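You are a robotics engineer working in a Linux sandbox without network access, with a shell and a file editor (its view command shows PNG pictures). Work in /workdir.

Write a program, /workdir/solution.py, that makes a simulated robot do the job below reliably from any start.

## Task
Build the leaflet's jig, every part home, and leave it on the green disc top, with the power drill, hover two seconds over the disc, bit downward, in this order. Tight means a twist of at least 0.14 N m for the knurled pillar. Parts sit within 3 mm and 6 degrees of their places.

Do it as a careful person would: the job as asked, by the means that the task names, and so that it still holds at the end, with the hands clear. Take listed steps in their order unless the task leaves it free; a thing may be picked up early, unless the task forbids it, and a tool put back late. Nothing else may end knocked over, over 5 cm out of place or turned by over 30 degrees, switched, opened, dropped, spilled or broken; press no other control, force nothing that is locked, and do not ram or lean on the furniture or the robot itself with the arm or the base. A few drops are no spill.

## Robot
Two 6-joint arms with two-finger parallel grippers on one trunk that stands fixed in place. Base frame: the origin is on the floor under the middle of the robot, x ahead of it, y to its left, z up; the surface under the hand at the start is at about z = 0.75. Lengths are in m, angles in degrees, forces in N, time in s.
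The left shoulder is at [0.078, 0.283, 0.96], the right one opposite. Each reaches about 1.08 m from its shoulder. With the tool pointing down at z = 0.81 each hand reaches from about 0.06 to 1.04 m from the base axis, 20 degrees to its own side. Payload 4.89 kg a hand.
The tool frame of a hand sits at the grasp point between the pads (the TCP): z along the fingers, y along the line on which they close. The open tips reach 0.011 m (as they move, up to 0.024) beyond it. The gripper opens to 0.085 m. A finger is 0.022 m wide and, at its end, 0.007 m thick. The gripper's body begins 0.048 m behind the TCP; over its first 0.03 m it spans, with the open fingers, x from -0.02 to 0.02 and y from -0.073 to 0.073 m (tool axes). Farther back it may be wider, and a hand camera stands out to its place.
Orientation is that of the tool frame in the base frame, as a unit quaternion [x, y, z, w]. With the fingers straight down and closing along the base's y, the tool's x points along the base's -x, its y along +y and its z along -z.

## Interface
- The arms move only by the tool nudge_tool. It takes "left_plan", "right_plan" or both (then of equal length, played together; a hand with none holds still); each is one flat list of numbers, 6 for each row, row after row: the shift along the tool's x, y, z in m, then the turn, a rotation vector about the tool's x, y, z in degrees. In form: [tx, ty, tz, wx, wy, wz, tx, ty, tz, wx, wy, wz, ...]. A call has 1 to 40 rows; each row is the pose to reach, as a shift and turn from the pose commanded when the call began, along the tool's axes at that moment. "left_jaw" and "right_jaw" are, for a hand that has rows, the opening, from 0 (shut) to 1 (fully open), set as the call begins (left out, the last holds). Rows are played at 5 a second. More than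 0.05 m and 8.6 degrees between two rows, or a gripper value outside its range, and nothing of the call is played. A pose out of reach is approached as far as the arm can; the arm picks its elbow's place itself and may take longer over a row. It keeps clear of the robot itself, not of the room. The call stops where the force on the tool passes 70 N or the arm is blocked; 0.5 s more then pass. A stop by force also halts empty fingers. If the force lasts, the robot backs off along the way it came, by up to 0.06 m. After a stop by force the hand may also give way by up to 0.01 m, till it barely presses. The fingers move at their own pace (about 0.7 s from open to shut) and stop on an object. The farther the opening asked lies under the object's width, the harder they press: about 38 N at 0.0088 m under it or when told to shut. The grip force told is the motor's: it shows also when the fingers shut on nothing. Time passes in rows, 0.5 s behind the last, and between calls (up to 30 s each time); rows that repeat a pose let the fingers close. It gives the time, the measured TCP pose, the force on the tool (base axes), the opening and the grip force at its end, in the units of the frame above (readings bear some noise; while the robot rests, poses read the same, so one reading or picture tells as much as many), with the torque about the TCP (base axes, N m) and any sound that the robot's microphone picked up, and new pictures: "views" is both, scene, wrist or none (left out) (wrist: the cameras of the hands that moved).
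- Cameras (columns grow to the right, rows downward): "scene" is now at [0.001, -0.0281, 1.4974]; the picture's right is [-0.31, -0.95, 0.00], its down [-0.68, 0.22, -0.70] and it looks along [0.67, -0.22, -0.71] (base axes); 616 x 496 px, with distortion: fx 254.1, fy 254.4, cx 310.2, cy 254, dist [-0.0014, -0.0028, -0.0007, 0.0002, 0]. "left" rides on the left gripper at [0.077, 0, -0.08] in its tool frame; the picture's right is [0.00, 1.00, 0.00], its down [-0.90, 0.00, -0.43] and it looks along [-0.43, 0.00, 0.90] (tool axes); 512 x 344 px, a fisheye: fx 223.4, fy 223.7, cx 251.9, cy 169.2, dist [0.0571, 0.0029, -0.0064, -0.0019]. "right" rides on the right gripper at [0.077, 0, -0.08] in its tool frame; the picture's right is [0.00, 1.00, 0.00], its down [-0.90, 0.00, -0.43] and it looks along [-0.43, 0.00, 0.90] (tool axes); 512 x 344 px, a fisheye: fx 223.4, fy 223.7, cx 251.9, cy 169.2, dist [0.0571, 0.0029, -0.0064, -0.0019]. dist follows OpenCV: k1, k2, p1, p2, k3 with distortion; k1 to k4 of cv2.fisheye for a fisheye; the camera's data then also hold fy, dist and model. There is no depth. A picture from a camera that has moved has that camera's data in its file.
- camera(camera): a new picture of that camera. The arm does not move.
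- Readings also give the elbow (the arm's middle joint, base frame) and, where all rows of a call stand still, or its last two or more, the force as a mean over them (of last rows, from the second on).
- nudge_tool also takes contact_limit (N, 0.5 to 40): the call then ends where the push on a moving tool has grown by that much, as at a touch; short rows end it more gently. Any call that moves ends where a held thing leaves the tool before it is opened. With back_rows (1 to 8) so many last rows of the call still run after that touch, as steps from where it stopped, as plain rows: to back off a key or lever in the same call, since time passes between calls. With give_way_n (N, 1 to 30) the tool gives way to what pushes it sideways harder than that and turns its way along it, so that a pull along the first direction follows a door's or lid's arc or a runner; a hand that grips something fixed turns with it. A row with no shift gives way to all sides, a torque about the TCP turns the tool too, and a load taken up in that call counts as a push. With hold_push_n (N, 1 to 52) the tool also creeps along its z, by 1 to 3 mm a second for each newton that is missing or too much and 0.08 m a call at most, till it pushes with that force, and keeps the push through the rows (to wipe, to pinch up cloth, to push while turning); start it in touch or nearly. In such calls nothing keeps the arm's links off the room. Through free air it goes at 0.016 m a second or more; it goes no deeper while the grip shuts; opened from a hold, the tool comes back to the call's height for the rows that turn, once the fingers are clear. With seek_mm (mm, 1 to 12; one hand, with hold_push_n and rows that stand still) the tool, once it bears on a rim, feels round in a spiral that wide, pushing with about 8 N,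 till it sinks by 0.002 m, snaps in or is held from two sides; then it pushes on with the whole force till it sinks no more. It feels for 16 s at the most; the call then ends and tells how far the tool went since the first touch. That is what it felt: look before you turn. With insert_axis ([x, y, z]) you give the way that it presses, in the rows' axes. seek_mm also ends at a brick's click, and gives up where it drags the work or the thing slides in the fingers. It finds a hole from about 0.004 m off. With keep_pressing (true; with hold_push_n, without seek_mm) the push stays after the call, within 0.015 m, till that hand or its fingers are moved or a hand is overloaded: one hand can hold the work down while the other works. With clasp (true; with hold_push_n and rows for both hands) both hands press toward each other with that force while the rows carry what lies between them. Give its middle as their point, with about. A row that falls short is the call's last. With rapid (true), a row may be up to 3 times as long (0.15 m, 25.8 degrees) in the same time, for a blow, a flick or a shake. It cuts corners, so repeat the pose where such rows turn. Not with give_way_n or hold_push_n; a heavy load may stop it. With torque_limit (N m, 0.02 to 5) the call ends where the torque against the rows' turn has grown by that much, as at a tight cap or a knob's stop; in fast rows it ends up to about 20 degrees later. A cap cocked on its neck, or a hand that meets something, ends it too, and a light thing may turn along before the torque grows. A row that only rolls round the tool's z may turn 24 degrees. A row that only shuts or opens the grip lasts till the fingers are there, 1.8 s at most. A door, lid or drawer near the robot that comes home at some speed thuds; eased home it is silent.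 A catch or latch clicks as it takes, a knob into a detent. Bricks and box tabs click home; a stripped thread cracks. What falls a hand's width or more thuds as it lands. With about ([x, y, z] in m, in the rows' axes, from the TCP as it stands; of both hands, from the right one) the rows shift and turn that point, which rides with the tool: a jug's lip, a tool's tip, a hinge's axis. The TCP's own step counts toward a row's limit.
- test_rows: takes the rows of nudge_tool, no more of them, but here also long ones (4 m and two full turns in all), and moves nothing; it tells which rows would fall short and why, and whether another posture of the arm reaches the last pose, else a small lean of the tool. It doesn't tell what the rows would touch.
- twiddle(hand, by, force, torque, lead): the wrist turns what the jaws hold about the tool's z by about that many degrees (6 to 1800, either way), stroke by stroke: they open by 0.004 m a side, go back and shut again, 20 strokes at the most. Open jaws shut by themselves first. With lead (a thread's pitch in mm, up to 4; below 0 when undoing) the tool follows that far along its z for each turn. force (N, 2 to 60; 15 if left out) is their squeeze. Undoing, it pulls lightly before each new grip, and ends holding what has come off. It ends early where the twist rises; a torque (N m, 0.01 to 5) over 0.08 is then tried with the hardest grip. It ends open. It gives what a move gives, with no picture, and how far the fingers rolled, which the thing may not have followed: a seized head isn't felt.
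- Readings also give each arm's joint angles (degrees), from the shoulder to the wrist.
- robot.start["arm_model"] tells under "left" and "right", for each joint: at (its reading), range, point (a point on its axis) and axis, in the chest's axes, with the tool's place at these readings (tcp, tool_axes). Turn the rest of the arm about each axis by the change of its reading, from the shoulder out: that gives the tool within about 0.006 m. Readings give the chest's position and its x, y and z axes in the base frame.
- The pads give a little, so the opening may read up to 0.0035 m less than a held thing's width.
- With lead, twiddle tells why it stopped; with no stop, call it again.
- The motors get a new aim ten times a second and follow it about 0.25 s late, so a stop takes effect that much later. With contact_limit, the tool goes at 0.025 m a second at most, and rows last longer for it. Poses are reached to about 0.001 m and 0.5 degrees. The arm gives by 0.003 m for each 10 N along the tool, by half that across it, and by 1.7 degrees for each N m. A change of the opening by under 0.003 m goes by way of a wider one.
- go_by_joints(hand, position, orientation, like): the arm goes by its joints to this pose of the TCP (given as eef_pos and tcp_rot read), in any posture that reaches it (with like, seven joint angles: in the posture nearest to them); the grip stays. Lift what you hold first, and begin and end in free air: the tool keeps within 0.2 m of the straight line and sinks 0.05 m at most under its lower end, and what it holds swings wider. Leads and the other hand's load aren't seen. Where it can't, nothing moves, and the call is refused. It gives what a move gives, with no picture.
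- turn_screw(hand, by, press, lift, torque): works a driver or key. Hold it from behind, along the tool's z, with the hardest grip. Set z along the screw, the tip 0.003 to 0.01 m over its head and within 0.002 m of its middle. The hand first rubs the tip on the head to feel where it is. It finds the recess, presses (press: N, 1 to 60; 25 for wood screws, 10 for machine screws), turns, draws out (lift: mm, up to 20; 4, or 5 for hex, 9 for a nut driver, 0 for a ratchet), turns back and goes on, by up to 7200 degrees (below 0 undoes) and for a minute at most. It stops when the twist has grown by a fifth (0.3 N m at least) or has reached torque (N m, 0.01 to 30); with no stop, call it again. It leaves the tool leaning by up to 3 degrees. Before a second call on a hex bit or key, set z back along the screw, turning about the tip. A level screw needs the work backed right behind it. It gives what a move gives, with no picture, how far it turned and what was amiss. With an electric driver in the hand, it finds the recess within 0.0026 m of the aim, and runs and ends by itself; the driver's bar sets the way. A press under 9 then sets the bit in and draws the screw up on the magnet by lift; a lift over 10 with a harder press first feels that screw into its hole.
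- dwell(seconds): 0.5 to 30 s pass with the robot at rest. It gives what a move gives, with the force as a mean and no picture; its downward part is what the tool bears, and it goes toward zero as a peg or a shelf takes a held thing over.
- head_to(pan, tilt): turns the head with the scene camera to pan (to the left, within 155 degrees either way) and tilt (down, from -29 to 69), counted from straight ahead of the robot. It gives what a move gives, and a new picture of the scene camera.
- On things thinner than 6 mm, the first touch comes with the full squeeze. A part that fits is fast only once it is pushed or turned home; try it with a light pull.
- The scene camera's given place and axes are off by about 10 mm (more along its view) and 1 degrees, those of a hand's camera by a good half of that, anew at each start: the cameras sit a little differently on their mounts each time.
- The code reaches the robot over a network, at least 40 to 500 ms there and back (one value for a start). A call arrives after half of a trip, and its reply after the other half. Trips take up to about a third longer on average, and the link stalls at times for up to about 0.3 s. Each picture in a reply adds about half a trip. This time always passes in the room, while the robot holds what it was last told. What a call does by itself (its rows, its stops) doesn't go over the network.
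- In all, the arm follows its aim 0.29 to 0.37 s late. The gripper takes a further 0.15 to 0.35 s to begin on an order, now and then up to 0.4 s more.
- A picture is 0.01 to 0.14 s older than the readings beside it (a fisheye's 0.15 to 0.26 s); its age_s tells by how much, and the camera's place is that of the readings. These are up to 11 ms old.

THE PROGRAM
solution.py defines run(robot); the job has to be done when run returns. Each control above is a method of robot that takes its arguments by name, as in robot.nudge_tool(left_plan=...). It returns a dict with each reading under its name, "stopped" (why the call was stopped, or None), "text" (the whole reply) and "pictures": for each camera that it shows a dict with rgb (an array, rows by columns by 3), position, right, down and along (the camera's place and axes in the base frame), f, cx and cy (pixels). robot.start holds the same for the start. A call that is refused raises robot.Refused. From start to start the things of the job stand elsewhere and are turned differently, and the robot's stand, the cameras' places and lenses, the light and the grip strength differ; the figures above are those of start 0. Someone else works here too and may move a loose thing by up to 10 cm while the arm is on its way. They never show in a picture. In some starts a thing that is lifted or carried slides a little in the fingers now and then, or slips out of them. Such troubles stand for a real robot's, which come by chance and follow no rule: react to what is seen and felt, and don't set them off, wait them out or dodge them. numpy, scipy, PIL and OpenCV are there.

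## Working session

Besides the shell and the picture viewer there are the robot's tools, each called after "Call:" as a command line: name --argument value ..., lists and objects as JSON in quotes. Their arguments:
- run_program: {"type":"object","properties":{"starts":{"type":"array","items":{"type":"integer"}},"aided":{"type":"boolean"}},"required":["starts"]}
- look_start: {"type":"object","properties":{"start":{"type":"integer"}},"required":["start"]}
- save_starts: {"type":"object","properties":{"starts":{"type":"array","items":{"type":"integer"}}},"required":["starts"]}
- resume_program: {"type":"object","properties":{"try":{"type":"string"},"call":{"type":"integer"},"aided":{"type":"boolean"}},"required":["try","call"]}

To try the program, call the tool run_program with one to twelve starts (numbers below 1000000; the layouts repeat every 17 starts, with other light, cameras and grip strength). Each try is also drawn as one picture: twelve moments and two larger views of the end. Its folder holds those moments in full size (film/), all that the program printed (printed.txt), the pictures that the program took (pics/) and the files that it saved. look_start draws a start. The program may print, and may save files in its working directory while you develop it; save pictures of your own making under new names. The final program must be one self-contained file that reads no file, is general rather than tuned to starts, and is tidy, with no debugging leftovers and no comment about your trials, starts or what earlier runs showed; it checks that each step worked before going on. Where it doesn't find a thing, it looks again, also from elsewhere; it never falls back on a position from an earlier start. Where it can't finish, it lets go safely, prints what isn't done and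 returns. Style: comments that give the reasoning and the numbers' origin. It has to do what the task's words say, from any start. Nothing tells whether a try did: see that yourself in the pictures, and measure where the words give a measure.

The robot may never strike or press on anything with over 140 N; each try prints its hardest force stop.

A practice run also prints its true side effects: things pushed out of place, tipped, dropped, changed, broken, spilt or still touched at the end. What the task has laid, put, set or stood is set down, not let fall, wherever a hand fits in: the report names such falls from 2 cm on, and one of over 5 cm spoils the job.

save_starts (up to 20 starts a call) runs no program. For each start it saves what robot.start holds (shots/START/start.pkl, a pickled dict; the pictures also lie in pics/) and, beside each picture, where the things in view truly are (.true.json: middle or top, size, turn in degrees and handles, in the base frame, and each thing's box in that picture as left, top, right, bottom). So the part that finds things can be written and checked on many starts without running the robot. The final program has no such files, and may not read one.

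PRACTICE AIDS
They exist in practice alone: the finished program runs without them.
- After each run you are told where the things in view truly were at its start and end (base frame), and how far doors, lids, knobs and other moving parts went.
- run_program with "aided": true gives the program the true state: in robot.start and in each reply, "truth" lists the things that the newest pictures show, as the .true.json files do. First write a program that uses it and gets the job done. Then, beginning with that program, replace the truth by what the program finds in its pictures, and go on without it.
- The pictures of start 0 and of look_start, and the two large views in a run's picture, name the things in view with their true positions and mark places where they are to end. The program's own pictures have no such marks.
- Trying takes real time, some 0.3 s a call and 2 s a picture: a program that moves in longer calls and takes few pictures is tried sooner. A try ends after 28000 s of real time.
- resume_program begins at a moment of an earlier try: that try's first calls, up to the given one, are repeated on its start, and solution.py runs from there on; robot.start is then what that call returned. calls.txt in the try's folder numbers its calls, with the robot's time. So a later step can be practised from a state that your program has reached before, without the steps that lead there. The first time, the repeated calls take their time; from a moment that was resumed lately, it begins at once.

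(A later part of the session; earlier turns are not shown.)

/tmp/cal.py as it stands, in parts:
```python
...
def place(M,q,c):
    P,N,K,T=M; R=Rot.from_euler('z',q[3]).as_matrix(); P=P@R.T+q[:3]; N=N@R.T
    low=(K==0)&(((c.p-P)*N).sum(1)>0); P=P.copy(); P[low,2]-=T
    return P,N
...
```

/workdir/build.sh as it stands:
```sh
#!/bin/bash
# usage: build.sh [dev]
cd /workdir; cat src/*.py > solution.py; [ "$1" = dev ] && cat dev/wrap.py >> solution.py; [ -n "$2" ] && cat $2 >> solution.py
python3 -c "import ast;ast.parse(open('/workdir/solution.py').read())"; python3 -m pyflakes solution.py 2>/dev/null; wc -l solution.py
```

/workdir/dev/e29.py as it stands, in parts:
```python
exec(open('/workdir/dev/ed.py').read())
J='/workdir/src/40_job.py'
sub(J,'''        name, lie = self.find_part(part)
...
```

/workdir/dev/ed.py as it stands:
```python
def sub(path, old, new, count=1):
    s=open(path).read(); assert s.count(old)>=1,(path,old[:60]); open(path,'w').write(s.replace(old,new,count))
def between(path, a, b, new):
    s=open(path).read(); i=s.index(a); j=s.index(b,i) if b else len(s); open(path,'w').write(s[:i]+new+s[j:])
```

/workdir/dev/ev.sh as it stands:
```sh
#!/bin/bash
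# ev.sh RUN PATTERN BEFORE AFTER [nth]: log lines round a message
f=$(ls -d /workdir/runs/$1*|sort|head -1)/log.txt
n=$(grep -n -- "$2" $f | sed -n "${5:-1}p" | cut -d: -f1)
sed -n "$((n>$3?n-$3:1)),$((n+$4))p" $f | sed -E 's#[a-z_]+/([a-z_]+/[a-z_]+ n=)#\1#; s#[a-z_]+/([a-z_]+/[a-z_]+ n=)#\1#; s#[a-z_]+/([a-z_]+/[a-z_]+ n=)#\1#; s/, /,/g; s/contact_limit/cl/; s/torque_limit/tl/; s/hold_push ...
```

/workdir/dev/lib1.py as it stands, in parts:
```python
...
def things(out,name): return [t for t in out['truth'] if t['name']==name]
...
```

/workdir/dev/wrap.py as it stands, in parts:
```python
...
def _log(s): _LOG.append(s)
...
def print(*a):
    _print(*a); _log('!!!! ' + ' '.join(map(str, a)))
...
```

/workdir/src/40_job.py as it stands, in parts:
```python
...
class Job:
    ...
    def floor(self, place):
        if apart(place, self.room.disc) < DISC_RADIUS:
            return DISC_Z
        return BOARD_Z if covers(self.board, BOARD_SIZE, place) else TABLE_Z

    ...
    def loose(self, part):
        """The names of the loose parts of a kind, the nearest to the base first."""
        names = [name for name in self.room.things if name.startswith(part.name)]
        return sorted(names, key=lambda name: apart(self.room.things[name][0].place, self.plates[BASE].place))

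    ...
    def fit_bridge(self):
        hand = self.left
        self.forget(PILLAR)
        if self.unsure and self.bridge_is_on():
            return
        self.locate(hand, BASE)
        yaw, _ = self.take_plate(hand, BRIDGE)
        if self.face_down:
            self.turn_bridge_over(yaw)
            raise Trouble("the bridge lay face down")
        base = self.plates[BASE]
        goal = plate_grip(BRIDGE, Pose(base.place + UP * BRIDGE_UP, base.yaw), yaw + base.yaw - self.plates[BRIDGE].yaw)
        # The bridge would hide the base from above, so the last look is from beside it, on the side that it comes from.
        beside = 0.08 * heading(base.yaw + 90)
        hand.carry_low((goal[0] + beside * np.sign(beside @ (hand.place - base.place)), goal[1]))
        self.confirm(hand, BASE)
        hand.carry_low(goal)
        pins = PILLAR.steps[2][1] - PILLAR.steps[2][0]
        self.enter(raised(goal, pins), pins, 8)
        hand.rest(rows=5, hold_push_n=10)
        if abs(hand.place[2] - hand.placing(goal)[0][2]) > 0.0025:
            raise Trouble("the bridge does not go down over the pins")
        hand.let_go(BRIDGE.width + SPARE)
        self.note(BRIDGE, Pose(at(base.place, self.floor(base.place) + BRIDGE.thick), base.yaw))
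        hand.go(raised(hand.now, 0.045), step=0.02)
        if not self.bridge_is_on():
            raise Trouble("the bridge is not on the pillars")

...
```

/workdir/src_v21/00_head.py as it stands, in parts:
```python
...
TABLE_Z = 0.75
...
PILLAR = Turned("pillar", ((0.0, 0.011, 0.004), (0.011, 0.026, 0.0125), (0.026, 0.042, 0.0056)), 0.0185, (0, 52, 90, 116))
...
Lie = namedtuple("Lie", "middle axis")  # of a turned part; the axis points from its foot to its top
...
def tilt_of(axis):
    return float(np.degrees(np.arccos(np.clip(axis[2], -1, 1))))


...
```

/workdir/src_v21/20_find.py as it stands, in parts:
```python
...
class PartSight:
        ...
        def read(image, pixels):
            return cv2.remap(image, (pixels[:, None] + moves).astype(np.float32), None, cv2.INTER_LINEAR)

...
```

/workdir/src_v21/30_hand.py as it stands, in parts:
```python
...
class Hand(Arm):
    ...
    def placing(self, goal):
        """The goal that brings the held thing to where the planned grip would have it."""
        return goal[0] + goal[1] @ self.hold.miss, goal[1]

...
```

Call:
run_program --starts '[44,46,47,49,50,52,56,58]' --aided true

```text
start 44: the program ran to its end; ended at 912 s after 359 calls; force stops 0; side effects: none; picture: runs/027_start44/film.png
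truly, at the start (base frame, m): green disc top top [0.764, -0.382, 0.997], turned 1.0 degrees; jig base middle [0.765, 0.26, 0.777], turned -90.0 degrees; jig bridge middle [0.682, 0.26, 0.776], turned -90.0 degrees; knurled pillar middle [0.514, 0.24, 0.771], turned 105.0 degrees; drill bush middle [0.529, 0.07, 0.762], turned -48.0 degrees; knurled pillar middle [0.605, 0.295, 0.78], turned 0.0 degrees; drill bush middle [0.505, 0.356, 0.762], turned 32.0 degrees; power drill middle [0.951, 0.043, 0.888], turned 161.0 degrees; round green disc middle [0.764, -0.382, 0.888], turned 1.0 degrees
truly, at the end (base frame, m): green disc top top [0.764, -0.382, 0.997], turned 1.0 degrees; jig base middle [0.773, -0.472, 1.004], turned 3.0 degrees; jig bridge middle [0.772, -0.472, 1.032], turned 3.0 degrees; knurled pillar middle [0.835, -0.468, 1.022], turned 169.0 degrees; drill bush middle [0.794, -0.471, 1.038], turned -46.0 degrees; knurled pillar middle [0.711, -0.475, 1.022], turned 130.0 degrees; drill bush middle [0.75, -0.473, 1.038], turned 27.0 degrees; power drill middle [0.948, 0.045, 0.888], turned 161.0 degrees; round green disc middle [0.764, -0.382, 0.888], turned 1.0 degrees
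truly, parts that move: drill chuck turns from 0 (shut) to 360 (open) degrees: 0 at the start, 0 to 0 on the way, 0 at the end; drill torque collar turns from 0 (shut) to 240 (open) degrees: 240 at the start, 240 to 240 on the way, 240 at the end; drill speed switch slides from 0 (shut) to 12 (open) mm: 0 at the start, 0 to 0 on the way, 0 at the end; drill trigger slides from 0 (shut) to 9 (open) mm: -0 at the start, -0 to -0 on the way, -0 at the end; battery release button turns from 0 (shut) to 12 (open) degrees: -0 at the start, -0 to -0 on the way, -0 at the end; drill direction switch slides from -5 (shut) to 5 (open) mm: 5 at the start, 5 to 5 on the way, 5 at the end

start 46: the program ran to its end; ended at 778 s after 322 calls; force stops 0; side effects: none; picture: runs/027_start46/film.png
truly, at the start (base frame, m): green disc top top [0.768, -0.463, 0.997], turned 5.0 degrees; jig base middle [0.765, 0.21, 0.777], turned -90.0 degrees; jig bridge middle [0.682, 0.21, 0.776], turned -90.0 degrees; knurled pillar middle [0.503, 0.338, 0.771], turned 106.0 degrees; drill bush middle [0.605, 0.175, 0.77], turned 0.0 degrees; knurled pillar middle [0.501, 0.27, 0.771], turned -58.0 degrees; drill bush middle [0.526, 0.155, 0.762], turned 54.0 degrees; power drill middle [0.934, 0.031, 0.888], turned -176.0 degrees; round green disc middle [0.769, -0.463, 0.888], turned 5.0 degrees; drill chuck middle [0.81, 0.022, 0.948], turned to 0.0 degrees (shut 0.0, open 360.0)
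truly, at the end (base frame, m): green disc top top [0.768, -0.463, 0.997], turned 5.0 degrees; jig base middle [0.767, -0.563, 1.004], turned 175.0 degrees; jig bridge middle [0.767, -0.563, 1.032], turned 175.0 degrees; knurled pillar middle [0.705, -0.558, 1.022], turned -21.0 degrees; drill bush middle [0.789, -0.565, 1.038], turned 175.0 degrees; drill bush middle [0.745, -0.561, 1.038], turned -116.0 degrees; power drill middle [0.928, 0.03, 0.888], turned -176.0 degrees; round green disc middle [0.769, -0.463, 0.888], turned 5.0 degrees
truly, parts that move: drill chuck turns from 0 (shut) to 360 (open) degrees: 0 at the start, 0 to 0 on the way, 0 at the end; drill torque collar turns from 0 (shut) to 240 (open) degrees: 240 at the start, 240 to 240 on the way, 240 at the end; drill speed switch slides from 0 (shut) to 12 (open) mm: 0 at the start, 0 to 0 on the way, 0 at the end; drill trigger slides from 0 (shut) to 9 (open) mm: -0 at the start, -0 to -0 on the way, -0 at the end; battery release button turns from 0 (shut) to 12 (open) degrees: -0 at the start, -0 to -0 on the way, -0 at the end; drill direction switch slides from -5 (shut) to 5 (open) mm: 5 at the start, 5 to 5 on the way, 5 at the end

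start 47: the program ran to its end; ended at 992 s after 397 calls; force stops 0; side effects: none; picture: runs/027_start47/film.png
truly, at the start (base frame, m): green disc top top [0.765, -0.35, 0.997], turned 0.0 degrees; jig base middle [0.765, 0.31, 0.777], turned -90.0 degrees; jig bridge middle [0.682, 0.31, 0.776], turned -90.0 degrees; knurled pillar middle [0.605, 0.405, 0.78], turned 0.0 degrees; drill bush middle [0.565, 0.117, 0.762], turned -20.0 degrees; knurled pillar middle [0.524, 0.328, 0.771], turned -4.0 degrees; drill bush middle [0.523, 0.28, 0.762], turned -147.0 degrees; power drill middle [0.976, 0.104, 0.888], turned 147.0 degrees; round green disc middle [0.766, -0.35, 0.888], turned 0.0 degrees
truly, at the end (base frame, m): green disc top top [0.765, -0.35, 0.997], turned 0.0 degrees; jig base middle [0.79, -0.432, 1.004], turned 6.0 degrees; jig bridge middle [0.79, -0.432, 1.032], turned 6.0 degrees; knurled pillar middle [0.728, -0.438, 1.022], turned 135.0 degrees; drill bush middle [0.812, -0.43, 1.038], turned -16.0 degrees; knurled pillar middle [0.851, -0.426, 1.022], turned 120.0 degrees; drill bush middle [0.768, -0.434, 1.038], turned -141.0 degrees; power drill middle [0.977, 0.103, 0.888], turned 147.0 degrees; round green disc middle [0.766, -0.35, 0.888], turned 0.0 degrees
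truly, parts that move: drill chuck turns from 0 (shut) to 360 (open) degrees: 0 at the start, 0 to 0 on the way, 0 at the end; drill torque collar turns from 0 (shut) to 240 (open) degrees: 240 at the start, 240 to 240 on the way, 240 at the end; drill trigger slides from 0 (shut) to 9 (open) mm: -0 at the start, -0 to -0 on the way, -0 at the end; battery release button turns from 0 (shut) to 12 (open) degrees: -0 at the start, -0 to -0 on the way, -0 at the end; drill direction switch slides from -5 (shut) to 5 (open) mm: 5 at the start, 5 to 5 on the way, 5 at the end; drill speed switch slides from 0 (shut) to 12 (open) mm: 0 at the start, 0 to 0 on the way, 0 at the end
fit bridge: the bridge does not go down over the pins
jig to disc: the base shifted in the fingers

start 49: the program ran to its end; ended at 1712 s after 627 calls; force stops 0; side effects: jig pillar0 on the floor; picture: runs/027_start49/film.png
truly, at the start (base frame, m): green disc top top [0.757, -0.474, 0.997], turned 2.0 degrees; jig base middle [0.765, 0.21, 0.777], turned -90.0 degrees; jig bridge middle [0.682, 0.21, 0.776], turned -90.0 degrees; knurled pillar middle [0.503, 0.287, 0.771], turned 108.0 degrees; drill bush middle [0.533, 0.223, 0.762], turned 114.0 degrees; knurled pillar middle [0.605, 0.245, 0.78], turned 0.0 degrees; drill bush middle [0.501, -0.046, 0.762], turned 50.0 degrees; power drill middle [0.866, -0.059, 0.888], turned 177.0 degrees; round green disc middle [0.757, -0.474, 0.888], turned 2.0 degrees
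truly, at the end (base frame, m): green disc top top [0.757, -0.474, 0.997], turned 2.0 degrees; jig base middle [0.766, 0.212, 0.777], turned -90.0 degrees; jig bridge middle [0.682, 0.21, 0.776], turned -90.0 degrees; knurled pillar middle [0.518, 0.639, 0.013], turned 17.0 degrees; drill bush middle [0.533, 0.223, 0.762], turned 114.0 degrees; knurled pillar middle [0.766, 0.274, 0.794], turned 37.0 degrees; drill bush middle [0.501, -0.046, 0.762], turned 50.0 degrees; power drill middle [0.866, -0.059, 0.888], turned 177.0 degrees; round green disc middle [0.757, -0.474, 0.888], turned 2.0 degrees
truly, parts that move: drill chuck turns from 0 (shut) to 360 (open) degrees: 0 at the start, 0 to 0 on the way, 0 at the end; drill torque collar turns from 0 (shut) to 240 (open) degrees: 240 at the start, 240 to 240 on the way, 240 at the end; drill speed switch slides from 0 (shut) to 12 (open) mm: 0 at the start, 0 to 0 on the way, 0 at the end; drill trigger slides from 0 (shut) to 9 (open) mm: -0 at the start, -0 to -0 on the way, -0 at the end; battery release button turns from 0 (shut) to 12 (open) degrees: -0 at the start, -0 to -0 on the way, -0 at the end; drill direction switch slides from -5 (shut) to 5 (open) mm: 5 at the start, 5 to 5 on the way, 5 at the end
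fit pillar: the pillar 2 slipped out of the fingers
fit pillar: no pillar is in sight
fit pillar: no pillar is in sight
fit pillar: no pillar is in sight
fit pillar: no pillar is in sight
fit pillar: no pillar is in sight
fit pillar: no pillar is in sight
fit pillar: no pillar is in sight
Not done: fit pillar, fit bridge, fit bush, fit bush, jig to disc, hover drill

start 50: the program ran to its end; ended at 817 s after 327 calls; force stops 0; side effects: none; picture: runs/027_start50/film.png
truly, at the start (base frame, m): green disc top top [0.731, -0.406, 0.997], turned -4.0 degrees; jig base middle [0.715, 0.26, 0.777], turned -90.0 degrees; jig bridge middle [0.632, 0.26, 0.776], turned -90.0 degrees; knurled pillar middle [0.457, 0.247, 0.771], turned 10.0 degrees; drill bush middle [0.458, 0.086, 0.762], turned 87.0 degrees; knurled pillar middle [0.555, 0.295, 0.78], turned 0.0 degrees; drill bush middle [0.446, 0.295, 0.762], turned 72.0 degrees; power drill middle [0.925, 0.015, 0.888], turned 174.0 degrees; round green disc middle [0.731, -0.406, 0.888], turned -4.0 degrees
truly, at the end (base frame, m): green disc top top [0.731, -0.406, 0.997], turned -4.0 degrees; jig base middle [0.734, -0.504, 1.004], turned 0.0 degrees; jig bridge middle [0.734, -0.504, 1.032], turned 0.0 degrees; drill bush middle [0.756, -0.504, 1.038], turned 86.0 degrees; knurled pillar middle [0.672, -0.504, 1.022], turned 127.0 degrees; drill bush middle [0.712, -0.504, 1.038], turned 68.0 degrees; power drill middle [0.926, 0.017, 0.888], turned 174.0 degrees; round green disc middle [0.731, -0.406, 0.888], turned -4.0 degrees
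truly, parts that move: drill chuck turns from 0 (shut) to 360 (open) degrees: 0 at the start, 0 to 0 on the way, 0 at the end; drill torque collar turns from 0 (shut) to 240 (open) degrees: 240 at the start, 240 to 240 on the way, 240 at the end; drill trigger slides from 0 (shut) to 9 (open) mm: -0 at the start, -0 to -0 on the way, -0 at the end; battery release button turns from 0 (shut) to 12 (open) degrees: -0 at the start, -0 to -0 on the way, -0 at the end; drill speed switch slides from 0 (shut) to 12 (open) mm: 0 at the start, 0 to 0 on the way, 0 at the end; drill direction switch slides from -5 (shut) to 5 (open) mm: 5 at the start, 5 to 5 on the way, 5 at the end

start 52: the program ran to its end; ended at 742 s after 332 calls; force stops 0; side effects: none; picture: runs/027_start52/film.png
truly, at the start (base frame, m): green disc top top [0.822, -0.344, 0.997], turned 1.0 degrees; jig base middle [0.815, 0.26, 0.777], turned -90.0 degrees; jig bridge middle [0.732, 0.26, 0.776], turned -90.0 degrees; knurled pillar middle [0.542, 0.134, 0.771], turned -170.0 degrees; drill bush middle [0.544, 0.301, 0.762], turned 20.0 degrees; knurled pillar middle [0.538, 0.374, 0.771], turned 143.0 degrees; drill bush middle [0.655, 0.165, 0.77], turned 0.0 degrees; power drill middle [0.978, 0.063, 0.888], turned 176.0 degrees; round green disc middle [0.823, -0.344, 0.888], turned 1.0 degrees
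truly, at the end (base frame, m): green disc top top [0.822, -0.344, 0.997], turned 1.0 degrees; jig base middle [0.844, -0.431, 1.004], turned 5.0 degrees; jig bridge middle [0.844, -0.431, 1.032], turned 5.0 degrees; knurled pillar middle [0.782, -0.437, 1.022], turned -36.0 degrees; drill bush middle [0.866, -0.429, 1.038], turned 27.0 degrees; drill bush middle [0.822, -0.433, 1.038], turned 5.0 degrees; power drill middle [0.976, 0.063, 0.888], turned 176.0 degrees; round green disc middle [0.823, -0.344, 0.888], turned 1.0 degrees
truly, parts that move: drill chuck turns from 0 (shut) to 360 (open) degrees: 0 at the start, 0 to 0 on the way, 0 at the end; drill torque collar turns from 0 (shut) to 240 (open) degrees: 240 at the start, 240 to 240 on the way, 240 at the end; drill speed switch slides from 0 (shut) to 12 (open) mm: 0 at the start, 0 to 0 on the way, 0 at the end; drill trigger slides from 0 (shut) to 9 (open) mm: -0 at the start, -0 to -0 on the way, -0 at the end; battery release button turns from 0 (shut) to 12 (open) degrees: -0 at the start, -0 to -0 on the way, -0 at the end; drill direction switch slides from -5 (shut) to 5 (open) mm: 5 at the start, 5 to 5 on the way, 5 at the end

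start 56: the program ran to its end; ended at 993 s after 418 calls; force stops 0; side effects: none; picture: runs/027_start56/film.png
truly, at the start (base frame, m): green disc top top [0.878, -0.462, 0.997], turned 2.0 degrees; jig base middle [0.865, 0.21, 0.777], turned -90.0 degrees; jig bridge middle [0.782, 0.21, 0.776], turned -90.0 degrees; knurled pillar middle [0.596, 0.313, 0.771], turned 152.0 degrees; drill bush middle [0.636, 0.18, 0.762], turned -162.0 degrees; knurled pillar middle [0.705, 0.245, 0.78], turned 0.0 degrees; drill bush middle [0.71, 0.033, 0.762], turned 155.0 degrees; power drill middle [1.03, -0.005, 0.888], turned 148.0 degrees; round green disc middle [0.878, -0.462, 0.888], turned 2.0 degrees
truly, at the end (base frame, m): green disc top top [0.878, -0.462, 0.997], turned 2.0 degrees; jig base middle [0.876, -0.554, 1.004], turned -3.0 degrees; jig bridge middle [0.876, -0.554, 1.032], turned -4.0 degrees; knurled pillar middle [0.938, -0.558, 1.022], turned 178.0 degrees; drill bush middle [0.854, -0.553, 1.038], turned -161.0 degrees; knurled pillar middle [0.814, -0.551, 1.022], turned 123.0 degrees; drill bush middle [0.898, -0.556, 1.038], turned 153.0 degrees; power drill middle [1.035, -0.007, 0.888], turned 148.0 degrees; round green disc middle [0.878, -0.462, 0.888], turned 2.0 degrees
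truly, parts that move: drill chuck turns from 0 (shut) to 360 (open) degrees: 0 at the start, 0 to 0 on the way, 0 at the end; drill torque collar turns from 0 (shut) to 240 (open) degrees: 240 at the start, 240 to 240 on the way, 240 at the end; drill speed switch slides from 0 (shut) to 12 (open) mm: 0 at the start, 0 to 0 on the way, 0 at the end; drill trigger slides from 0 (shut) to 9 (open) mm: -0 at the start, -0 to -0 on the way, -0 at the end; battery release button turns from 0 (shut) to 12 (open) degrees: -0 at the start, -0 to -0 on the way, -0 at the end; drill direction switch slides from -5 (shut) to 5 (open) mm: 5 at the start, 5 to 5 on the way, 5 at the end
fit pillar: the pillar 1 met something on its way

start 58: the program ran to its end; ended at 801 s after 313 calls; force stops 0; side effects: none; picture: runs/027_start58/film.png
truly, at the start (base frame, m): green disc top top [0.754, -0.417, 0.997], turned -2.0 degrees; jig base middle [0.765, 0.21, 0.777], turned -90.0 degrees; jig bridge middle [0.682, 0.21, 0.776], turned -90.0 degrees; knurled pillar middle [0.53, 0.329, 0.771], turned 73.0 degrees; drill bush middle [0.641, 0.039, 0.762], turned -147.0 degrees; knurled pillar middle [0.605, 0.245, 0.78], turned 0.0 degrees; drill bush middle [0.494, 0.125, 0.762], turned -157.0 degrees; power drill middle [0.988, 0.011, 0.888], turned -164.0 degrees; round green disc middle [0.754, -0.417, 0.888], turned -2.0 degrees
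truly, at the end (base frame, m): green disc top top [0.754, -0.417, 0.997], turned -2.0 degrees; jig base middle [0.76, -0.512, 1.004], turned 180.0 degrees; jig bridge middle [0.76, -0.511, 1.032], turned 180.0 degrees; knurled pillar middle [0.698, -0.511, 1.022], turned -48.0 degrees; drill bush middle [0.782, -0.511, 1.038], turned 93.0 degrees; drill bush middle [0.738, -0.511, 1.038], turned 22.0 degrees; power drill middle [0.989, 0.016, 0.888], turned -165.0 degrees; round green disc middle [0.754, -0.417, 0.888], turned -2.0 degrees
truly, parts that move: drill chuck turns from 0 (shut) to 360 (open) degrees: 0 at the start, 0 to 0 on the way, 0 at the end; drill torque collar turns from 0 (shut) to 240 (open) degrees: 240 at the start, 240 to 240 on the way, 240 at the end; drill speed switch slides from 0 (shut) to 12 (open) mm: 0 at the start, 0 to 0 on the way, 0 at the end; battery release button turns from 0 (shut) to 12 (open) degrees: -0 at the start, -0 to -0 on the way, -0 at the end; drill trigger slides from 0 (shut) to 9 (open) mm: -0 at the start, -0 to -0 on the way, -0 at the end; drill direction switch slides from -5 (shut) to 5 (open) mm: 5 at the start, 5 to 5 on the way, 5 at the end
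```

```bash
cd /workdir; W=230 dev/ev.sh 027_start49 "slipped out" 14 12 1; echo ----; W=200 dev/ev.sh 027_start56 "met something" 10 8 1
```

```text
view 23
256.7 l travel/go n=7  p=[0.4992,0.2969,0.8335] yaw=-44.8 lean=0.5 F=[-0.4,0.5,-0.4] T=[-0.03,0.01,0.02] w=0.0852 g=0.1 
view 24
fit_part [0.5042,0.2881,0.7685] tilt 0 az 0 [0.41,0.3] 
266.2 l travel/go n=7 0.046 p=[0.5037,0.2876,0.8367] yaw=0.1 lean=0.4 F=[0.2,-0.2,0.7] T=[-0.01,0.03,0.0] w=0.0464 g=0.0 
view 25
score approach_part 0.34
268.5 l approach_part/go n=2  p=[0.5039,0.2879,0.8173] yaw=0.1 lean=0.4 F=[0.5,0.1,1.1] T=[-0.01,0.0,0.0] w=0.0464 g=0.0 
271.9 l feel/go n=12 {'cl': 6} p=[0.5043,0.2885,0.7866] yaw=0.1 lean=0.4 F=[-0.4,-0.3,-0.3] T=[-0.04,-0.02,-0.02] w=0.0464 g=0.1 
274.0 l grasp/rest n=3 0.016 p=[0.5043,0.2884,0.7866] yaw=0.1 lean=0.4 F=[0.1,-0.2,0.0] T=[0.01,-0.02,0.0] w=0.0245 g=18.5 
275.8 l carry_low/go n=2  p=[0.5042,0.2884,0.794] yaw=0.1 lean=0.4 F=[0.7,-0.1,-0.1] T=[-0.03,0.01,0.01] w=0.0245 g=17.8 
280.6 l carry_low/go n=20 {'cl': 4} p=[0.5718,0.2522,0.818] yaw=-7.9 lean=0.4 F=[-0.3,-0.4,0.1] T=[0.01,0.0,0.02] w=0.0153 g=0.0 ['row 11: the held thing left the tool
282.3 l check/rest n=3  p=[0.572,0.2524,0.818] yaw=-7.8 lean=0.4 F=[-0.2,0.0,0.0] T=[-0.03,0.0,0.0] w=0.0153 g=0.0 ['heard: thud']
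284.6 l let_go/rest n=3 0.046 p=[0.572,0.2524,0.818] yaw=-7.8 lean=0.4 F=[0.0,-0.1,-0.0] T=[-0.01,0.01,-0.01] w=0.0466 g=0.0 
!!!! fit pillar: the pillar 2 slipped out of the fingers
288.3 l travel/go n=12  p=[0.6828,0.1629,0.8687] yaw=-89.8 lean=0.3 F=[-0.5,-0.2,-0.1] T=[0.02,-0.01,0.02] w=0.0466 g=0.2 
290.6 l look_at/rest n=3 0.085 p=[0.6828,0.163,0.8688] yaw=-89.7 lean=0.3 F=[0.1,-0.1,-0.0] T=[-0.03,0.01,0.0] w=0.0852 g=0.1 
view 26
TRUE knurled pillar [0.518,0.639,0.013] yaw 17.0 tilt 116
match_plate [0.6827,0.2109,0.782] -90.1 [0.94,0.34,0.39,0.94]
293.4 l travel/go n=3  p=[0.7689,0.1628,0.8709] yaw=-89.8 lean=0.4 F=[0.5,0.2,0.2] T=[0.01,0.0,0.02] w=0.0852 g=0.0 
view 27
match_plate [0.7669,0.2127,0.784] -89.8 [0.78,0.42,0.39,0.78]
300.0 l travel/go n=13  p=[0.6239,0.2932,1.0537] yaw=0.5 lean=0.2 F=[-0.3,0.5,-0.4] T=[0.02,0.0,-0.03] w=0.0852 g=0.1 
view 28
302.7 l travel/go n=5  p=[0.6232,0.1317,1.0536] yaw=0.3 lean=0.4 F=[0.1,-0.9,0.1] T=[0.01,-0.03,0.01] w=0.0852 g=0.0 
view 29
----
view 32
fit_part [0.7101,0.1504,0.7885] tilt 0 az 0 [0.53,0.31] 
340.5 l travel/go n=7 0.046 p=[0.7109,0.1497,0.8573] yaw=0.1 lean=0.2 F=[0.3,-0.5,0.9] T=[-0.01,-0.01,-0.01] w=0.0461 g=0.0 
view 33
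score approach_part 0.27
342.2 l approach_part/go n=3  p=[0.7098,0.1498,0.837] yaw=0.0 lean=0.1 F=[0.3,-0.7,-0.2] T=[0.02,0.0,-0.01] w=0.0461 g=0.1 
345.3 l feel/go n=12 {'cl': 6} p=[0.7096,0.1506,0.8085] yaw=0.0 lean=0.2 F=[0.3,0.4,-0.5] T=[-0.03,0.0,0.0] w=0.0461 g=0.0 
348.2 l grasp/rest n=3 0.016 p=[0.7095,0.1506,0.8086] yaw=0.0 lean=0.2 F=[0.1,-0.1,0.1] T=[0.04,-0.01,0.0] w=0.0248 g=39.3 
349.7 l carry_low/go n=2  p=[0.7094,0.1506,0.8153] yaw=0.0 lean=0.3 F=[0.5,0.5,-0.7] T=[0.02,0.03,0.01] w=0.0248 g=38.9 
356.2 l carry_low/go n=21 {'cl': 4} p=[0.8322,0.1867,0.8294] yaw=-37.9 lean=0.5 F=[-0.1,-0.1,-0.2] T=[-0.01,0.03,-0.01] w=0.0199 g=16.5 ["row 18: touch
!!!! fit pillar: the pillar 1 met something on its way
360.2 l put_back/go n=16  p=[0.7164,0.1532,0.8276] yaw=-3.0 lean=0.5 F=[-0.5,-0.1,-0.9] T=[-0.01,-0.02,0.0] w=0.0199 g=16.1 
361.4 l set_down/go n=2  p=[0.7084,0.152,0.8281] yaw=-0.3 lean=0.4 F=[-0.1,-0.3,-0.1] T=[0.01,-0.02,0.03] w=0.0199 g=15.3 
363.2 l feel/go n=12 {'cl': 3} p=[0.708,0.1509,0.8175] yaw=-0.3 lean=0.4 F=[-0.4,0.1,0.7] T=[0.01,-0.05,0.03] w=0.0199 g=15.8 ["row 6: touch
364.9 l let_go/rest n=3 0.028 p=[0.7092,0.1506,0.8175] yaw=-0.3 lean=0.4 F=[0.1,0.1,0.1] T=[0.02,0.0,0.01] w=0.028 g=0.0 
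366.5 l feel/go n=4 {'cl': 8} p=[0.7087,0.152,0.8143] yaw=-0.3 lean=0.8 F=[-0.6,0.9,1.4] T=[0.05,0.0,-0.02] w=0.0284 g=0.4 ["row 4: touch
368.1 l let_go/rest n=3 0.046 p=[0.7088,0.1521,0.8143] yaw=-0.3 lean=0.8 F=[0.2,0.4,0.2] T=[-0.02,0.02,-0.01] w=0.0465 g=0.1 
369.5 l withdraw/go n=3  p=[0.7086,0.1511,0.8545] yaw=-0.3 lean=0.8 F=[0.0,0.1,0.0] T=[0.04,0.01,0.03] w=0.0465 g=0.1 
373.1 l travel/go n=13  p=[0.7822,0.1651,0.8694] yaw=-90.3 lean=0.3 F=[-0.1,-0.2,0.0] T=[-0.05,0.01,0.03] w=0.0465 g=0.2 
```

```bash
cd /workdir && W=230 dev/ev.sh 027_start47 "does not go down" 16 12 1; echo ----; W=200 dev/ev.sh 027_start47 "shifted in" 10 14 1; echo; grep -n "TRUE knurled" runs/027_start44/log.txt | head
```

```text
view 29
match_plate [0.6834,0.3088,0.782] -90.2 [0.85,0.34,0.39,0.86]
439.4 l take_plate/go n=2  p=[0.6821,0.3071,0.8224] yaw=-90.2 lean=0.5 F=[-0.9,0.0,0.2] T=[0.01,0.0,-0.02] w=0.0566 g=0.1 
442.6 l feel/go n=11 {'cl': 6} p=[0.6829,0.3087,0.7957] yaw=-90.2 lean=0.5 F=[0.2,0.0,0.2] T=[0.01,0.02,-0.01] w=0.0566 g=0.0 
444.5 l grasp/rest n=3 0.031 p=[0.6828,0.3086,0.7958] yaw=-90.0 lean=0.5 F=[-0.2,0.1,0.2] T=[-0.22,0.01,-0.08] w=0.0401 g=26.4 
446.1 l carry_low/go n=2  p=[0.6816,0.3079,0.8054] yaw=-90.2 lean=0.5 F=[-0.7,-0.6,-1.8] T=[-0.01,0.0,0.01] w=0.0401 g=26.5 
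449.3 l carry_low/go n=9 {'cl': 4} p=[0.6862,0.3613,0.8038] yaw=-93.9 lean=0.4 F=[0.4,0.1,-1.6] T=[0.03,0.02,-0.03] w=0.0401 g=26.4 
view 30
TRUE jig bridge [0.686,0.363,0.784] yaw -94.0 tilt 0
match_plate [0.7675,0.3552,0.784] -94.0 [0.38,0.15,0.32]
451.7 l carry_low/go n=2  p=[0.6862,0.3614,0.8037] yaw=-93.9 lean=0.4 F=[-0.3,-0.7,-2.3] T=[0.01,0.02,0.01] w=0.0401 g=26.9 
457.2 l carry_low/go n=12 {'cl': 4} p=[0.7654,0.3538,0.8567] yaw=-93.9 lean=0.4 F=[0.7,0.1,-2.3] T=[0.02,0.01,-0.02] w=0.0401 g=27.1 
458.5 l enter/go n=2  p=[0.7654,0.3539,0.8568] yaw=-93.9 lean=0.4 F=[0.6,-0.8,-1.6] T=[0.03,0.0,-0.03] w=0.0401 g=26.9 
461.1 l feel/go n=14 {'cl': 4} p=[0.7669,0.3543,0.838] yaw=-93.9 lean=0.6 F=[-0.3,-0.8,-1.7] T=[0.02,0.0,-0.01] w=0.0401 g=26.3 ["row 9: touch
479.8 l enter/rest n=4 {'push': 8,'seek_mm': 4} p=[0.7678,0.3543,0.822] yaw=-94.0 lean=0.4 F=[-0.9,0.1,5.6] T=[-0.02,0.04,0.42] w=0.0401 g=26.7 ['the left tool went since the first touch: [0.0005,-0.0002,-0.0019]']
481.8 l fit_bridge/rest n=5 {'push': 10} p=[0.7675,0.3543,0.822] yaw=-93.8 lean=0.6 F=[1.7,0.7,7.6] T=[0.23,0.02,-0.17] w=0.0401 g=26.6 
!!!! fit bridge: the bridge does not go down over the pins
486.4 l put_back/go n=18  p=[0.7081,0.3591,0.8257] yaw=-94.0 lean=0.5 F=[0.2,0.2,-2.1] T=[0.04,-0.02,-0.01] w=0.0401 g=26.5 
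490.2 l put_back/go n=14  p=[0.6822,0.3149,0.8134] yaw=-90.8 lean=0.6 F=[0.0,-0.9,-2.0] T=[-0.04,-0.03,0.02] w=0.0401 g=26.3 
491.5 l set_down/go n=2  p=[0.684,0.3089,0.8132] yaw=-90.3 lean=0.5 F=[-0.2,-0.7,-2.1] T=[0.02,0.01,-0.02] w=0.0401 g=25.9 
494.1 l feel/go n=11 {'cl': 3} p=[0.6838,0.307,0.794] yaw=-90.3 lean=0.5 F=[-0.1,-0.3,-2.4] T=[0.02,0.01,-0.02] w=0.0401 g=26.4 ["row 9: touch
496.2 l let_go/rest n=3 0.057 p=[0.6828,0.3072,0.7943] yaw=-90.3 lean=0.5 F=[0.0,-0.1,-0.3] T=[-0.02,0.03,0.01] w=0.0562 g=0.2 
497.9 l withdraw/go n=4  p=[0.6821,0.3079,0.834] yaw=-90.3 lean=0.5 F=[0.6,0.4,0.3] T=[-0.04,-0.01,0.01] w=0.0562 g=0.2 
499.8 l travel/go n=4  p=[0.7633,0.3156,0.9022] yaw=-93.9 lean=0.2 F=[0.0,-0.5,0.5] T=[0.01,-0.01,0.0] w=0.0562 g=0.1 
501.9 l look_at/rest n=3 0.085 p=[0.7632,0.3155,0.9023] yaw=-93.9 lean=0.2 F=[0.1,-0.1,0.1] T=[-0.02,0.0,-0.01] w=0.0854 g=0.1 
view 31
TRUE jig base [0.767,0.355,0.777] yaw -93.0 tilt 0
TRUE jig bridge [0.683,0.308,0.776] yaw -90.0 tilt 0
TRUE knurled pillar [0.771,0.417,0.794] yaw 36.0 tilt 0
----
match_plate [0.7693,0.3551,0.811] -93.1 [0.56,0.34,0.32,0.56]
720.3 l travel/go n=3 0.07 p=[0.7679,0.356,0.8418] yaw=-93.2 lean=0.4 F=[-0.2,0.6,0.2] T=[0.0,0.03,0.01] w=0.0699 g=0.1 
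view 52
match_plate [0.7694,0.3555,0.811] -93.1 [0.43,0.25,0.31,0.37]
722.6 l take_plate/go n=3  p=[0.7687,0.3549,0.8226] yaw=-93.2 lean=0.4 F=[-0.5,1.0,-0.2] T=[0.01,-0.02,-0.04] w=0.0699 g=0.1 
725.9 l feel/go n=12 {'cl': 6} p=[0.7705,0.3553,0.7911] yaw=-93.2 lean=0.4 F=[-0.8,-0.1,0.6] T=[0.01,0.0,-0.01] w=0.0699 g=0.0 
728.1 l grasp/rest n=3 0.044 p=[0.7701,0.3553,0.7914] yaw=-93.2 lean=0.3 F=[-1.5,-0.1,0.8] T=[-0.25,0.01,-0.05] w=0.0542 g=25.3 
730.2 l carry_low/go n=2  p=[0.7712,0.3551,0.799] yaw=-93.2 lean=0.4 F=[1.2,-0.1,-8.1] T=[-0.01,-0.02,0.02] w=0.0542 g=24.9 
731.8 l carry_low/go n=20 {'cl': 4} p=[0.7659,0.3513,0.7994] yaw=-87.2 lean=0.6 F=[0.6,-0.3,-0.1] T=[0.03,0.03,0.05] w=0.0574 g=0.0 ["row 4: touch
733.3 l check/rest n=3  p=[0.7654,0.3511,0.7995] yaw=-87.3 lean=0.3 F=[-3.9,0.6,0.7] T=[-0.04,-0.08,-0.11] w=0.0539 g=25.1 
!!!! jig to disc: the base shifted in the fingers
734.7 l put_back/go n=2  p=[0.7678,0.3504,0.8183] yaw=-87.3 lean=0.3 F=[0.5,0.4,-7.9] T=[-0.02,0.01,-0.04] w=0.0539 g=25.1 
736.2 l set_down/go n=3  p=[0.7703,0.3553,0.8191] yaw=-93.1 lean=0.3 F=[-0.1,0.3,-7.0] T=[0.01,0.01,-0.02] w=0.0539 g=25.3 
738.9 l feel/go n=15 {'cl': 6} p=[0.7687,0.3554,0.7999] yaw=-93.1 lean=0.2 F=[-0.6,-0.5,-5.2] T=[0.02,-0.06,0.0] w=0.0539 g=25.1 ["row 10: touch
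740.9 l let_go/rest n=3 0.062 p=[0.7682,0.3559,0.7998] yaw=-93.1 lean=0.2 F=[-0.5,-0.5,-1.2] T=[-0.01,0.02,0.0] w=0.0616 g=0.1 
742.6 l feel/go n=4 {'cl': 8} p=[0.7683,0.3565,0.7911] yaw=-93.1 lean=0.2 F=[-0.8,0.4,0.2] T=[-0.04,-0.02,0.02] w=0.0616 g=0.2 
744.5 l let_go/rest n=3 0.07 p=[0.7683,0.3565,0.7911] yaw=-93.1 lean=0.2 F=[0.0,0.1,0.0] T=[-0.02,-0.02,0.0] w=0.0695 g=0.0 
746.0 l withdraw/go n=3  p=[0.7681,0.3561,0.832] yaw=-93.1 lean=0.2 F=[-0.1,-0.1,-0.2] T=[0.01,0.02,-0.01] w=0.0695 g=0.0 
749.8 l travel/go n=13  p=[0.7214,0.3137,1.0149] yaw=0.0 lean=0.2 F=[-0.5,-0.1,0.7] T=[0.05,-0.02,0.01] w=0.0695 g=0.0 
view 53
TRUE jig base [0.768,0.355,0.777] yaw -93.0 tilt 0
TRUE knurled pillar [0.771,0.417,0.794] yaw 36.0 tilt 0
TRUE drill bush [0.767,0.333,0.81] yaw -115.0 tilt 0
TRUE knurled pillar [0.765,0.293,0.794] yaw 22.0 tilt 0
TRUE drill bush [0.77,0.377,0.81] yaw 120.0 tilt 0

7:        TRUE knurled pillar [0.514, 0.24, 0.771] yaw 105.0 tilt 0
9:        TRUE knurled pillar [0.605, 0.295, 0.78] yaw 0.0 tilt 0
70:        TRUE knurled pillar [0.764, 0.319, 0.815] yaw 30.0 tilt 0
127:        TRUE knurled pillar [0.766, 0.322, 0.794] yaw 33.0 tilt 0
131:        TRUE knurled pillar [0.514, 0.24, 0.771] yaw 105.0 tilt 0
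137:        TRUE knurled pillar [0.517, 0.293, 0.763] yaw 177.0 tilt 90
170:        TRUE knurled pillar [0.611, 0.192, 0.791] yaw 110.0 tilt 0
171:        TRUE knurled pillar [0.766, 0.322, 0.794] yaw 33.0 tilt 0
184:        TRUE knurled pillar [0.759, 0.197, 0.815] yaw 64.0 tilt 0
246:        TRUE knurled pillar [0.758, 0.196, 0.794] yaw 73.0 tilt 0
```

```bash
cd /workdir && cat > dev/q14.py <<'EOF'
import re,glob,numpy as np
for f in sorted(glob.glob('/workdir/runs/0[12]*/log.txt')):
    L=open(f).read().split('\n')
    P=lambda l: np.array(eval(re.search(r'p=(\[.*?\])',l)[1]))
    for i,l in enumerate(L):
        if 'grasp/rest' in l: g=l; gi=i
        m=re.search(r'the (pillar|bush) \d (slipped|shifted|met some)',l)
        if m:
            prev=[x for x in L[:i] if re.match(r'\d',x) and 'check' not in x and 'withdraw' not in x][-1]
            if 'carry_low' not in prev: continue
            before={x for x in L[:i] if 'TRUE' in x and m[1] in x}
            nxt=[x.split('TRUE ')[1] for x in L[i:i+60] if 'TRUE' in x and m[1] in x and x not in before and '0.794]' not in x and '0.81]' not in x][:1]
            b=[x for x in L[:i] if 'TRUE jig board' in x][-1]; b=np.array(eval(re.search(r'\[.*?\]',b)[0]))*(1,1,0)
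            q=np.array(eval(re.search(r'\[.*?\]',nxt[0])[0]))-b if nxt else None
            print(f.split('/')[-2],m[1],m[2],'from',np.round(P(g)-b,3),'stop',np.round(P(prev)-b,3),re.search(r'yaw=\S+',prev)[0],re.search(r'w=\S+',prev)[0],'->',q if q is None else np.round(q,3),nxt and nxt[0].split('tilt')[1])
EOF
python3 dev/q14.py
```

```text
020_start5 pillar slipped from [-0.194  0.106  0.787] stop [-0.082  0.053  0.819] yaw=12.6 w=12.6 -> [-0.084  0.053  0.791]  0
021_start12 bush slipped from [-0.086 -0.035  0.796] stop [-0.086 -0.034  0.815] yaw=-0.1 w=-0.1 -> [-0.085 -0.034  0.77 ]  0
021_start12 bush slipped from [-0.085 -0.033  0.796] stop [-0.055 -0.022  0.818] yaw=-17.2 w=-17.2 -> [-0.06  -0.023  0.782]  0
021_start31 bush slipped from [-0.166  0.012  0.788] stop [-0.012  0.018  0.819] yaw=-55.2 w=-55.2 -> [-0.013  0.019  0.782]  0
021_start5 bush slipped from [-0.156 -0.029  0.788] stop [-0.138 -0.022  0.817] yaw=-7.1 w=-7.1 -> [-0.151 -0.027  0.762]  0
022_start34 pillar slipped from [-0.176  0.084  0.787] stop [-0.041  0.034  0.83 ] yaw=-26.2 w=-26.2 -> [-0.06   0.039  0.791]  0
022_start34 bush slipped from [-0.191 -0.052  0.789] stop [-0.052  0.021  0.821] yaw=-52.3 w=-52.3 -> [-0.06   0.018  0.782]  0
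022_start34 bush slipped from [-0.118 -0.227  0.788] stop [-0.118 -0.227  0.811] yaw=-0.1 w=-0.1 -> [-0.119 -0.227  0.762]  0
022_start41 bush slipped from [-0.196 -0.085  0.786] stop [-0.046 -0.048  0.818] yaw=-55.5 w=-55.5 -> [-0.05  -0.049  0.782]  0
026_start51 pillar slipped from [-0.175  0.08   0.786] stop [-0.118  0.06   0.817] yaw=-11.6 w=-11.6 -> [-0.139  0.145  0.763]  116
026_start51 bush slipped from [-0.194 -0.058  0.788] stop [-0.031  0.026  0.819] yaw=-65.1 w=-65.1 -> [-0.052  0.016  0.782]  0
026_start51 bush slipped from [-0.121 -0.234  0.789] stop [-0.188 -0.2    0.862] yaw=-7.9 w=-7.9 -> [-0.126 -0.232  0.762]  0
026_start53 pillar slipped from [-0.155 -0.143  0.788] stop [ 0.033 -0.014  0.834] yaw=-41.5 w=-41.5 -> [ 0.03  -0.018  0.805]  0
027_start49 pillar slipped from [-0.186  0.078  0.787] stop [-0.118  0.042  0.818] yaw=-7.9 w=-7.9 -> [-0.172  0.429  0.013]  116
027_start56 pillar met some from [-0.081 -0.059  0.809] stop [ 0.042 -0.023  0.829] yaw=-37.9 w=-37.9 -> [-0.086 -0.032  0.78 ]  97
```

```bash
cd /workdir && python3 - <<'EOF'
exec(open('/workdir/dev/ed.py').read())
J='/workdir/src/40_job.py'
sub(J,"if abs(hand.place[2] - hand.placing(goal)[0][2]) > 0.0025:","if not -0.007 < hand.place[2] - hand.placing(goal)[0][2] < 0.0025:  # the push may slide the fingers down")
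EOF
cat > dev/x_inv.py <<'EOF'

# test: lay a free-standing pillar down and stand it on its pin; lay each free-standing bush on its side
_tp, _insp, _DONE = Job.take_part, Job.inspect, {}
def take_part(self, part):
    near = self.room.things[self.loose(part)[0]][0].place if self.loose(part) else None
    if near is not None and self.floor(near) == TABLE_Z and _DONE.get(part.name, 0) < (1 if part is PILLAR else 2):
        _DONE[part.name] = _DONE.get(part.name, 0) + 1; self.misfits = 2
    return _tp(self, part)
def inspect(self, part, near):
    lie = _insp(self, part, near)
    if lie and part is PILLAR and tilt_of(lie.axis) > 30 and 'lied' not in _DONE:
        _DONE['lied'] = 1; _log('LIED'); return Lie(lie.middle, -lie.axis)
    return lie
Job.take_part, Job.inspect = take_part, inspect
Job.jig_to_disc = Job.hover_drill = lambda self: None
EOF
./build.sh dev dev/x_inv.py
```

```text
1974 solution.py
```

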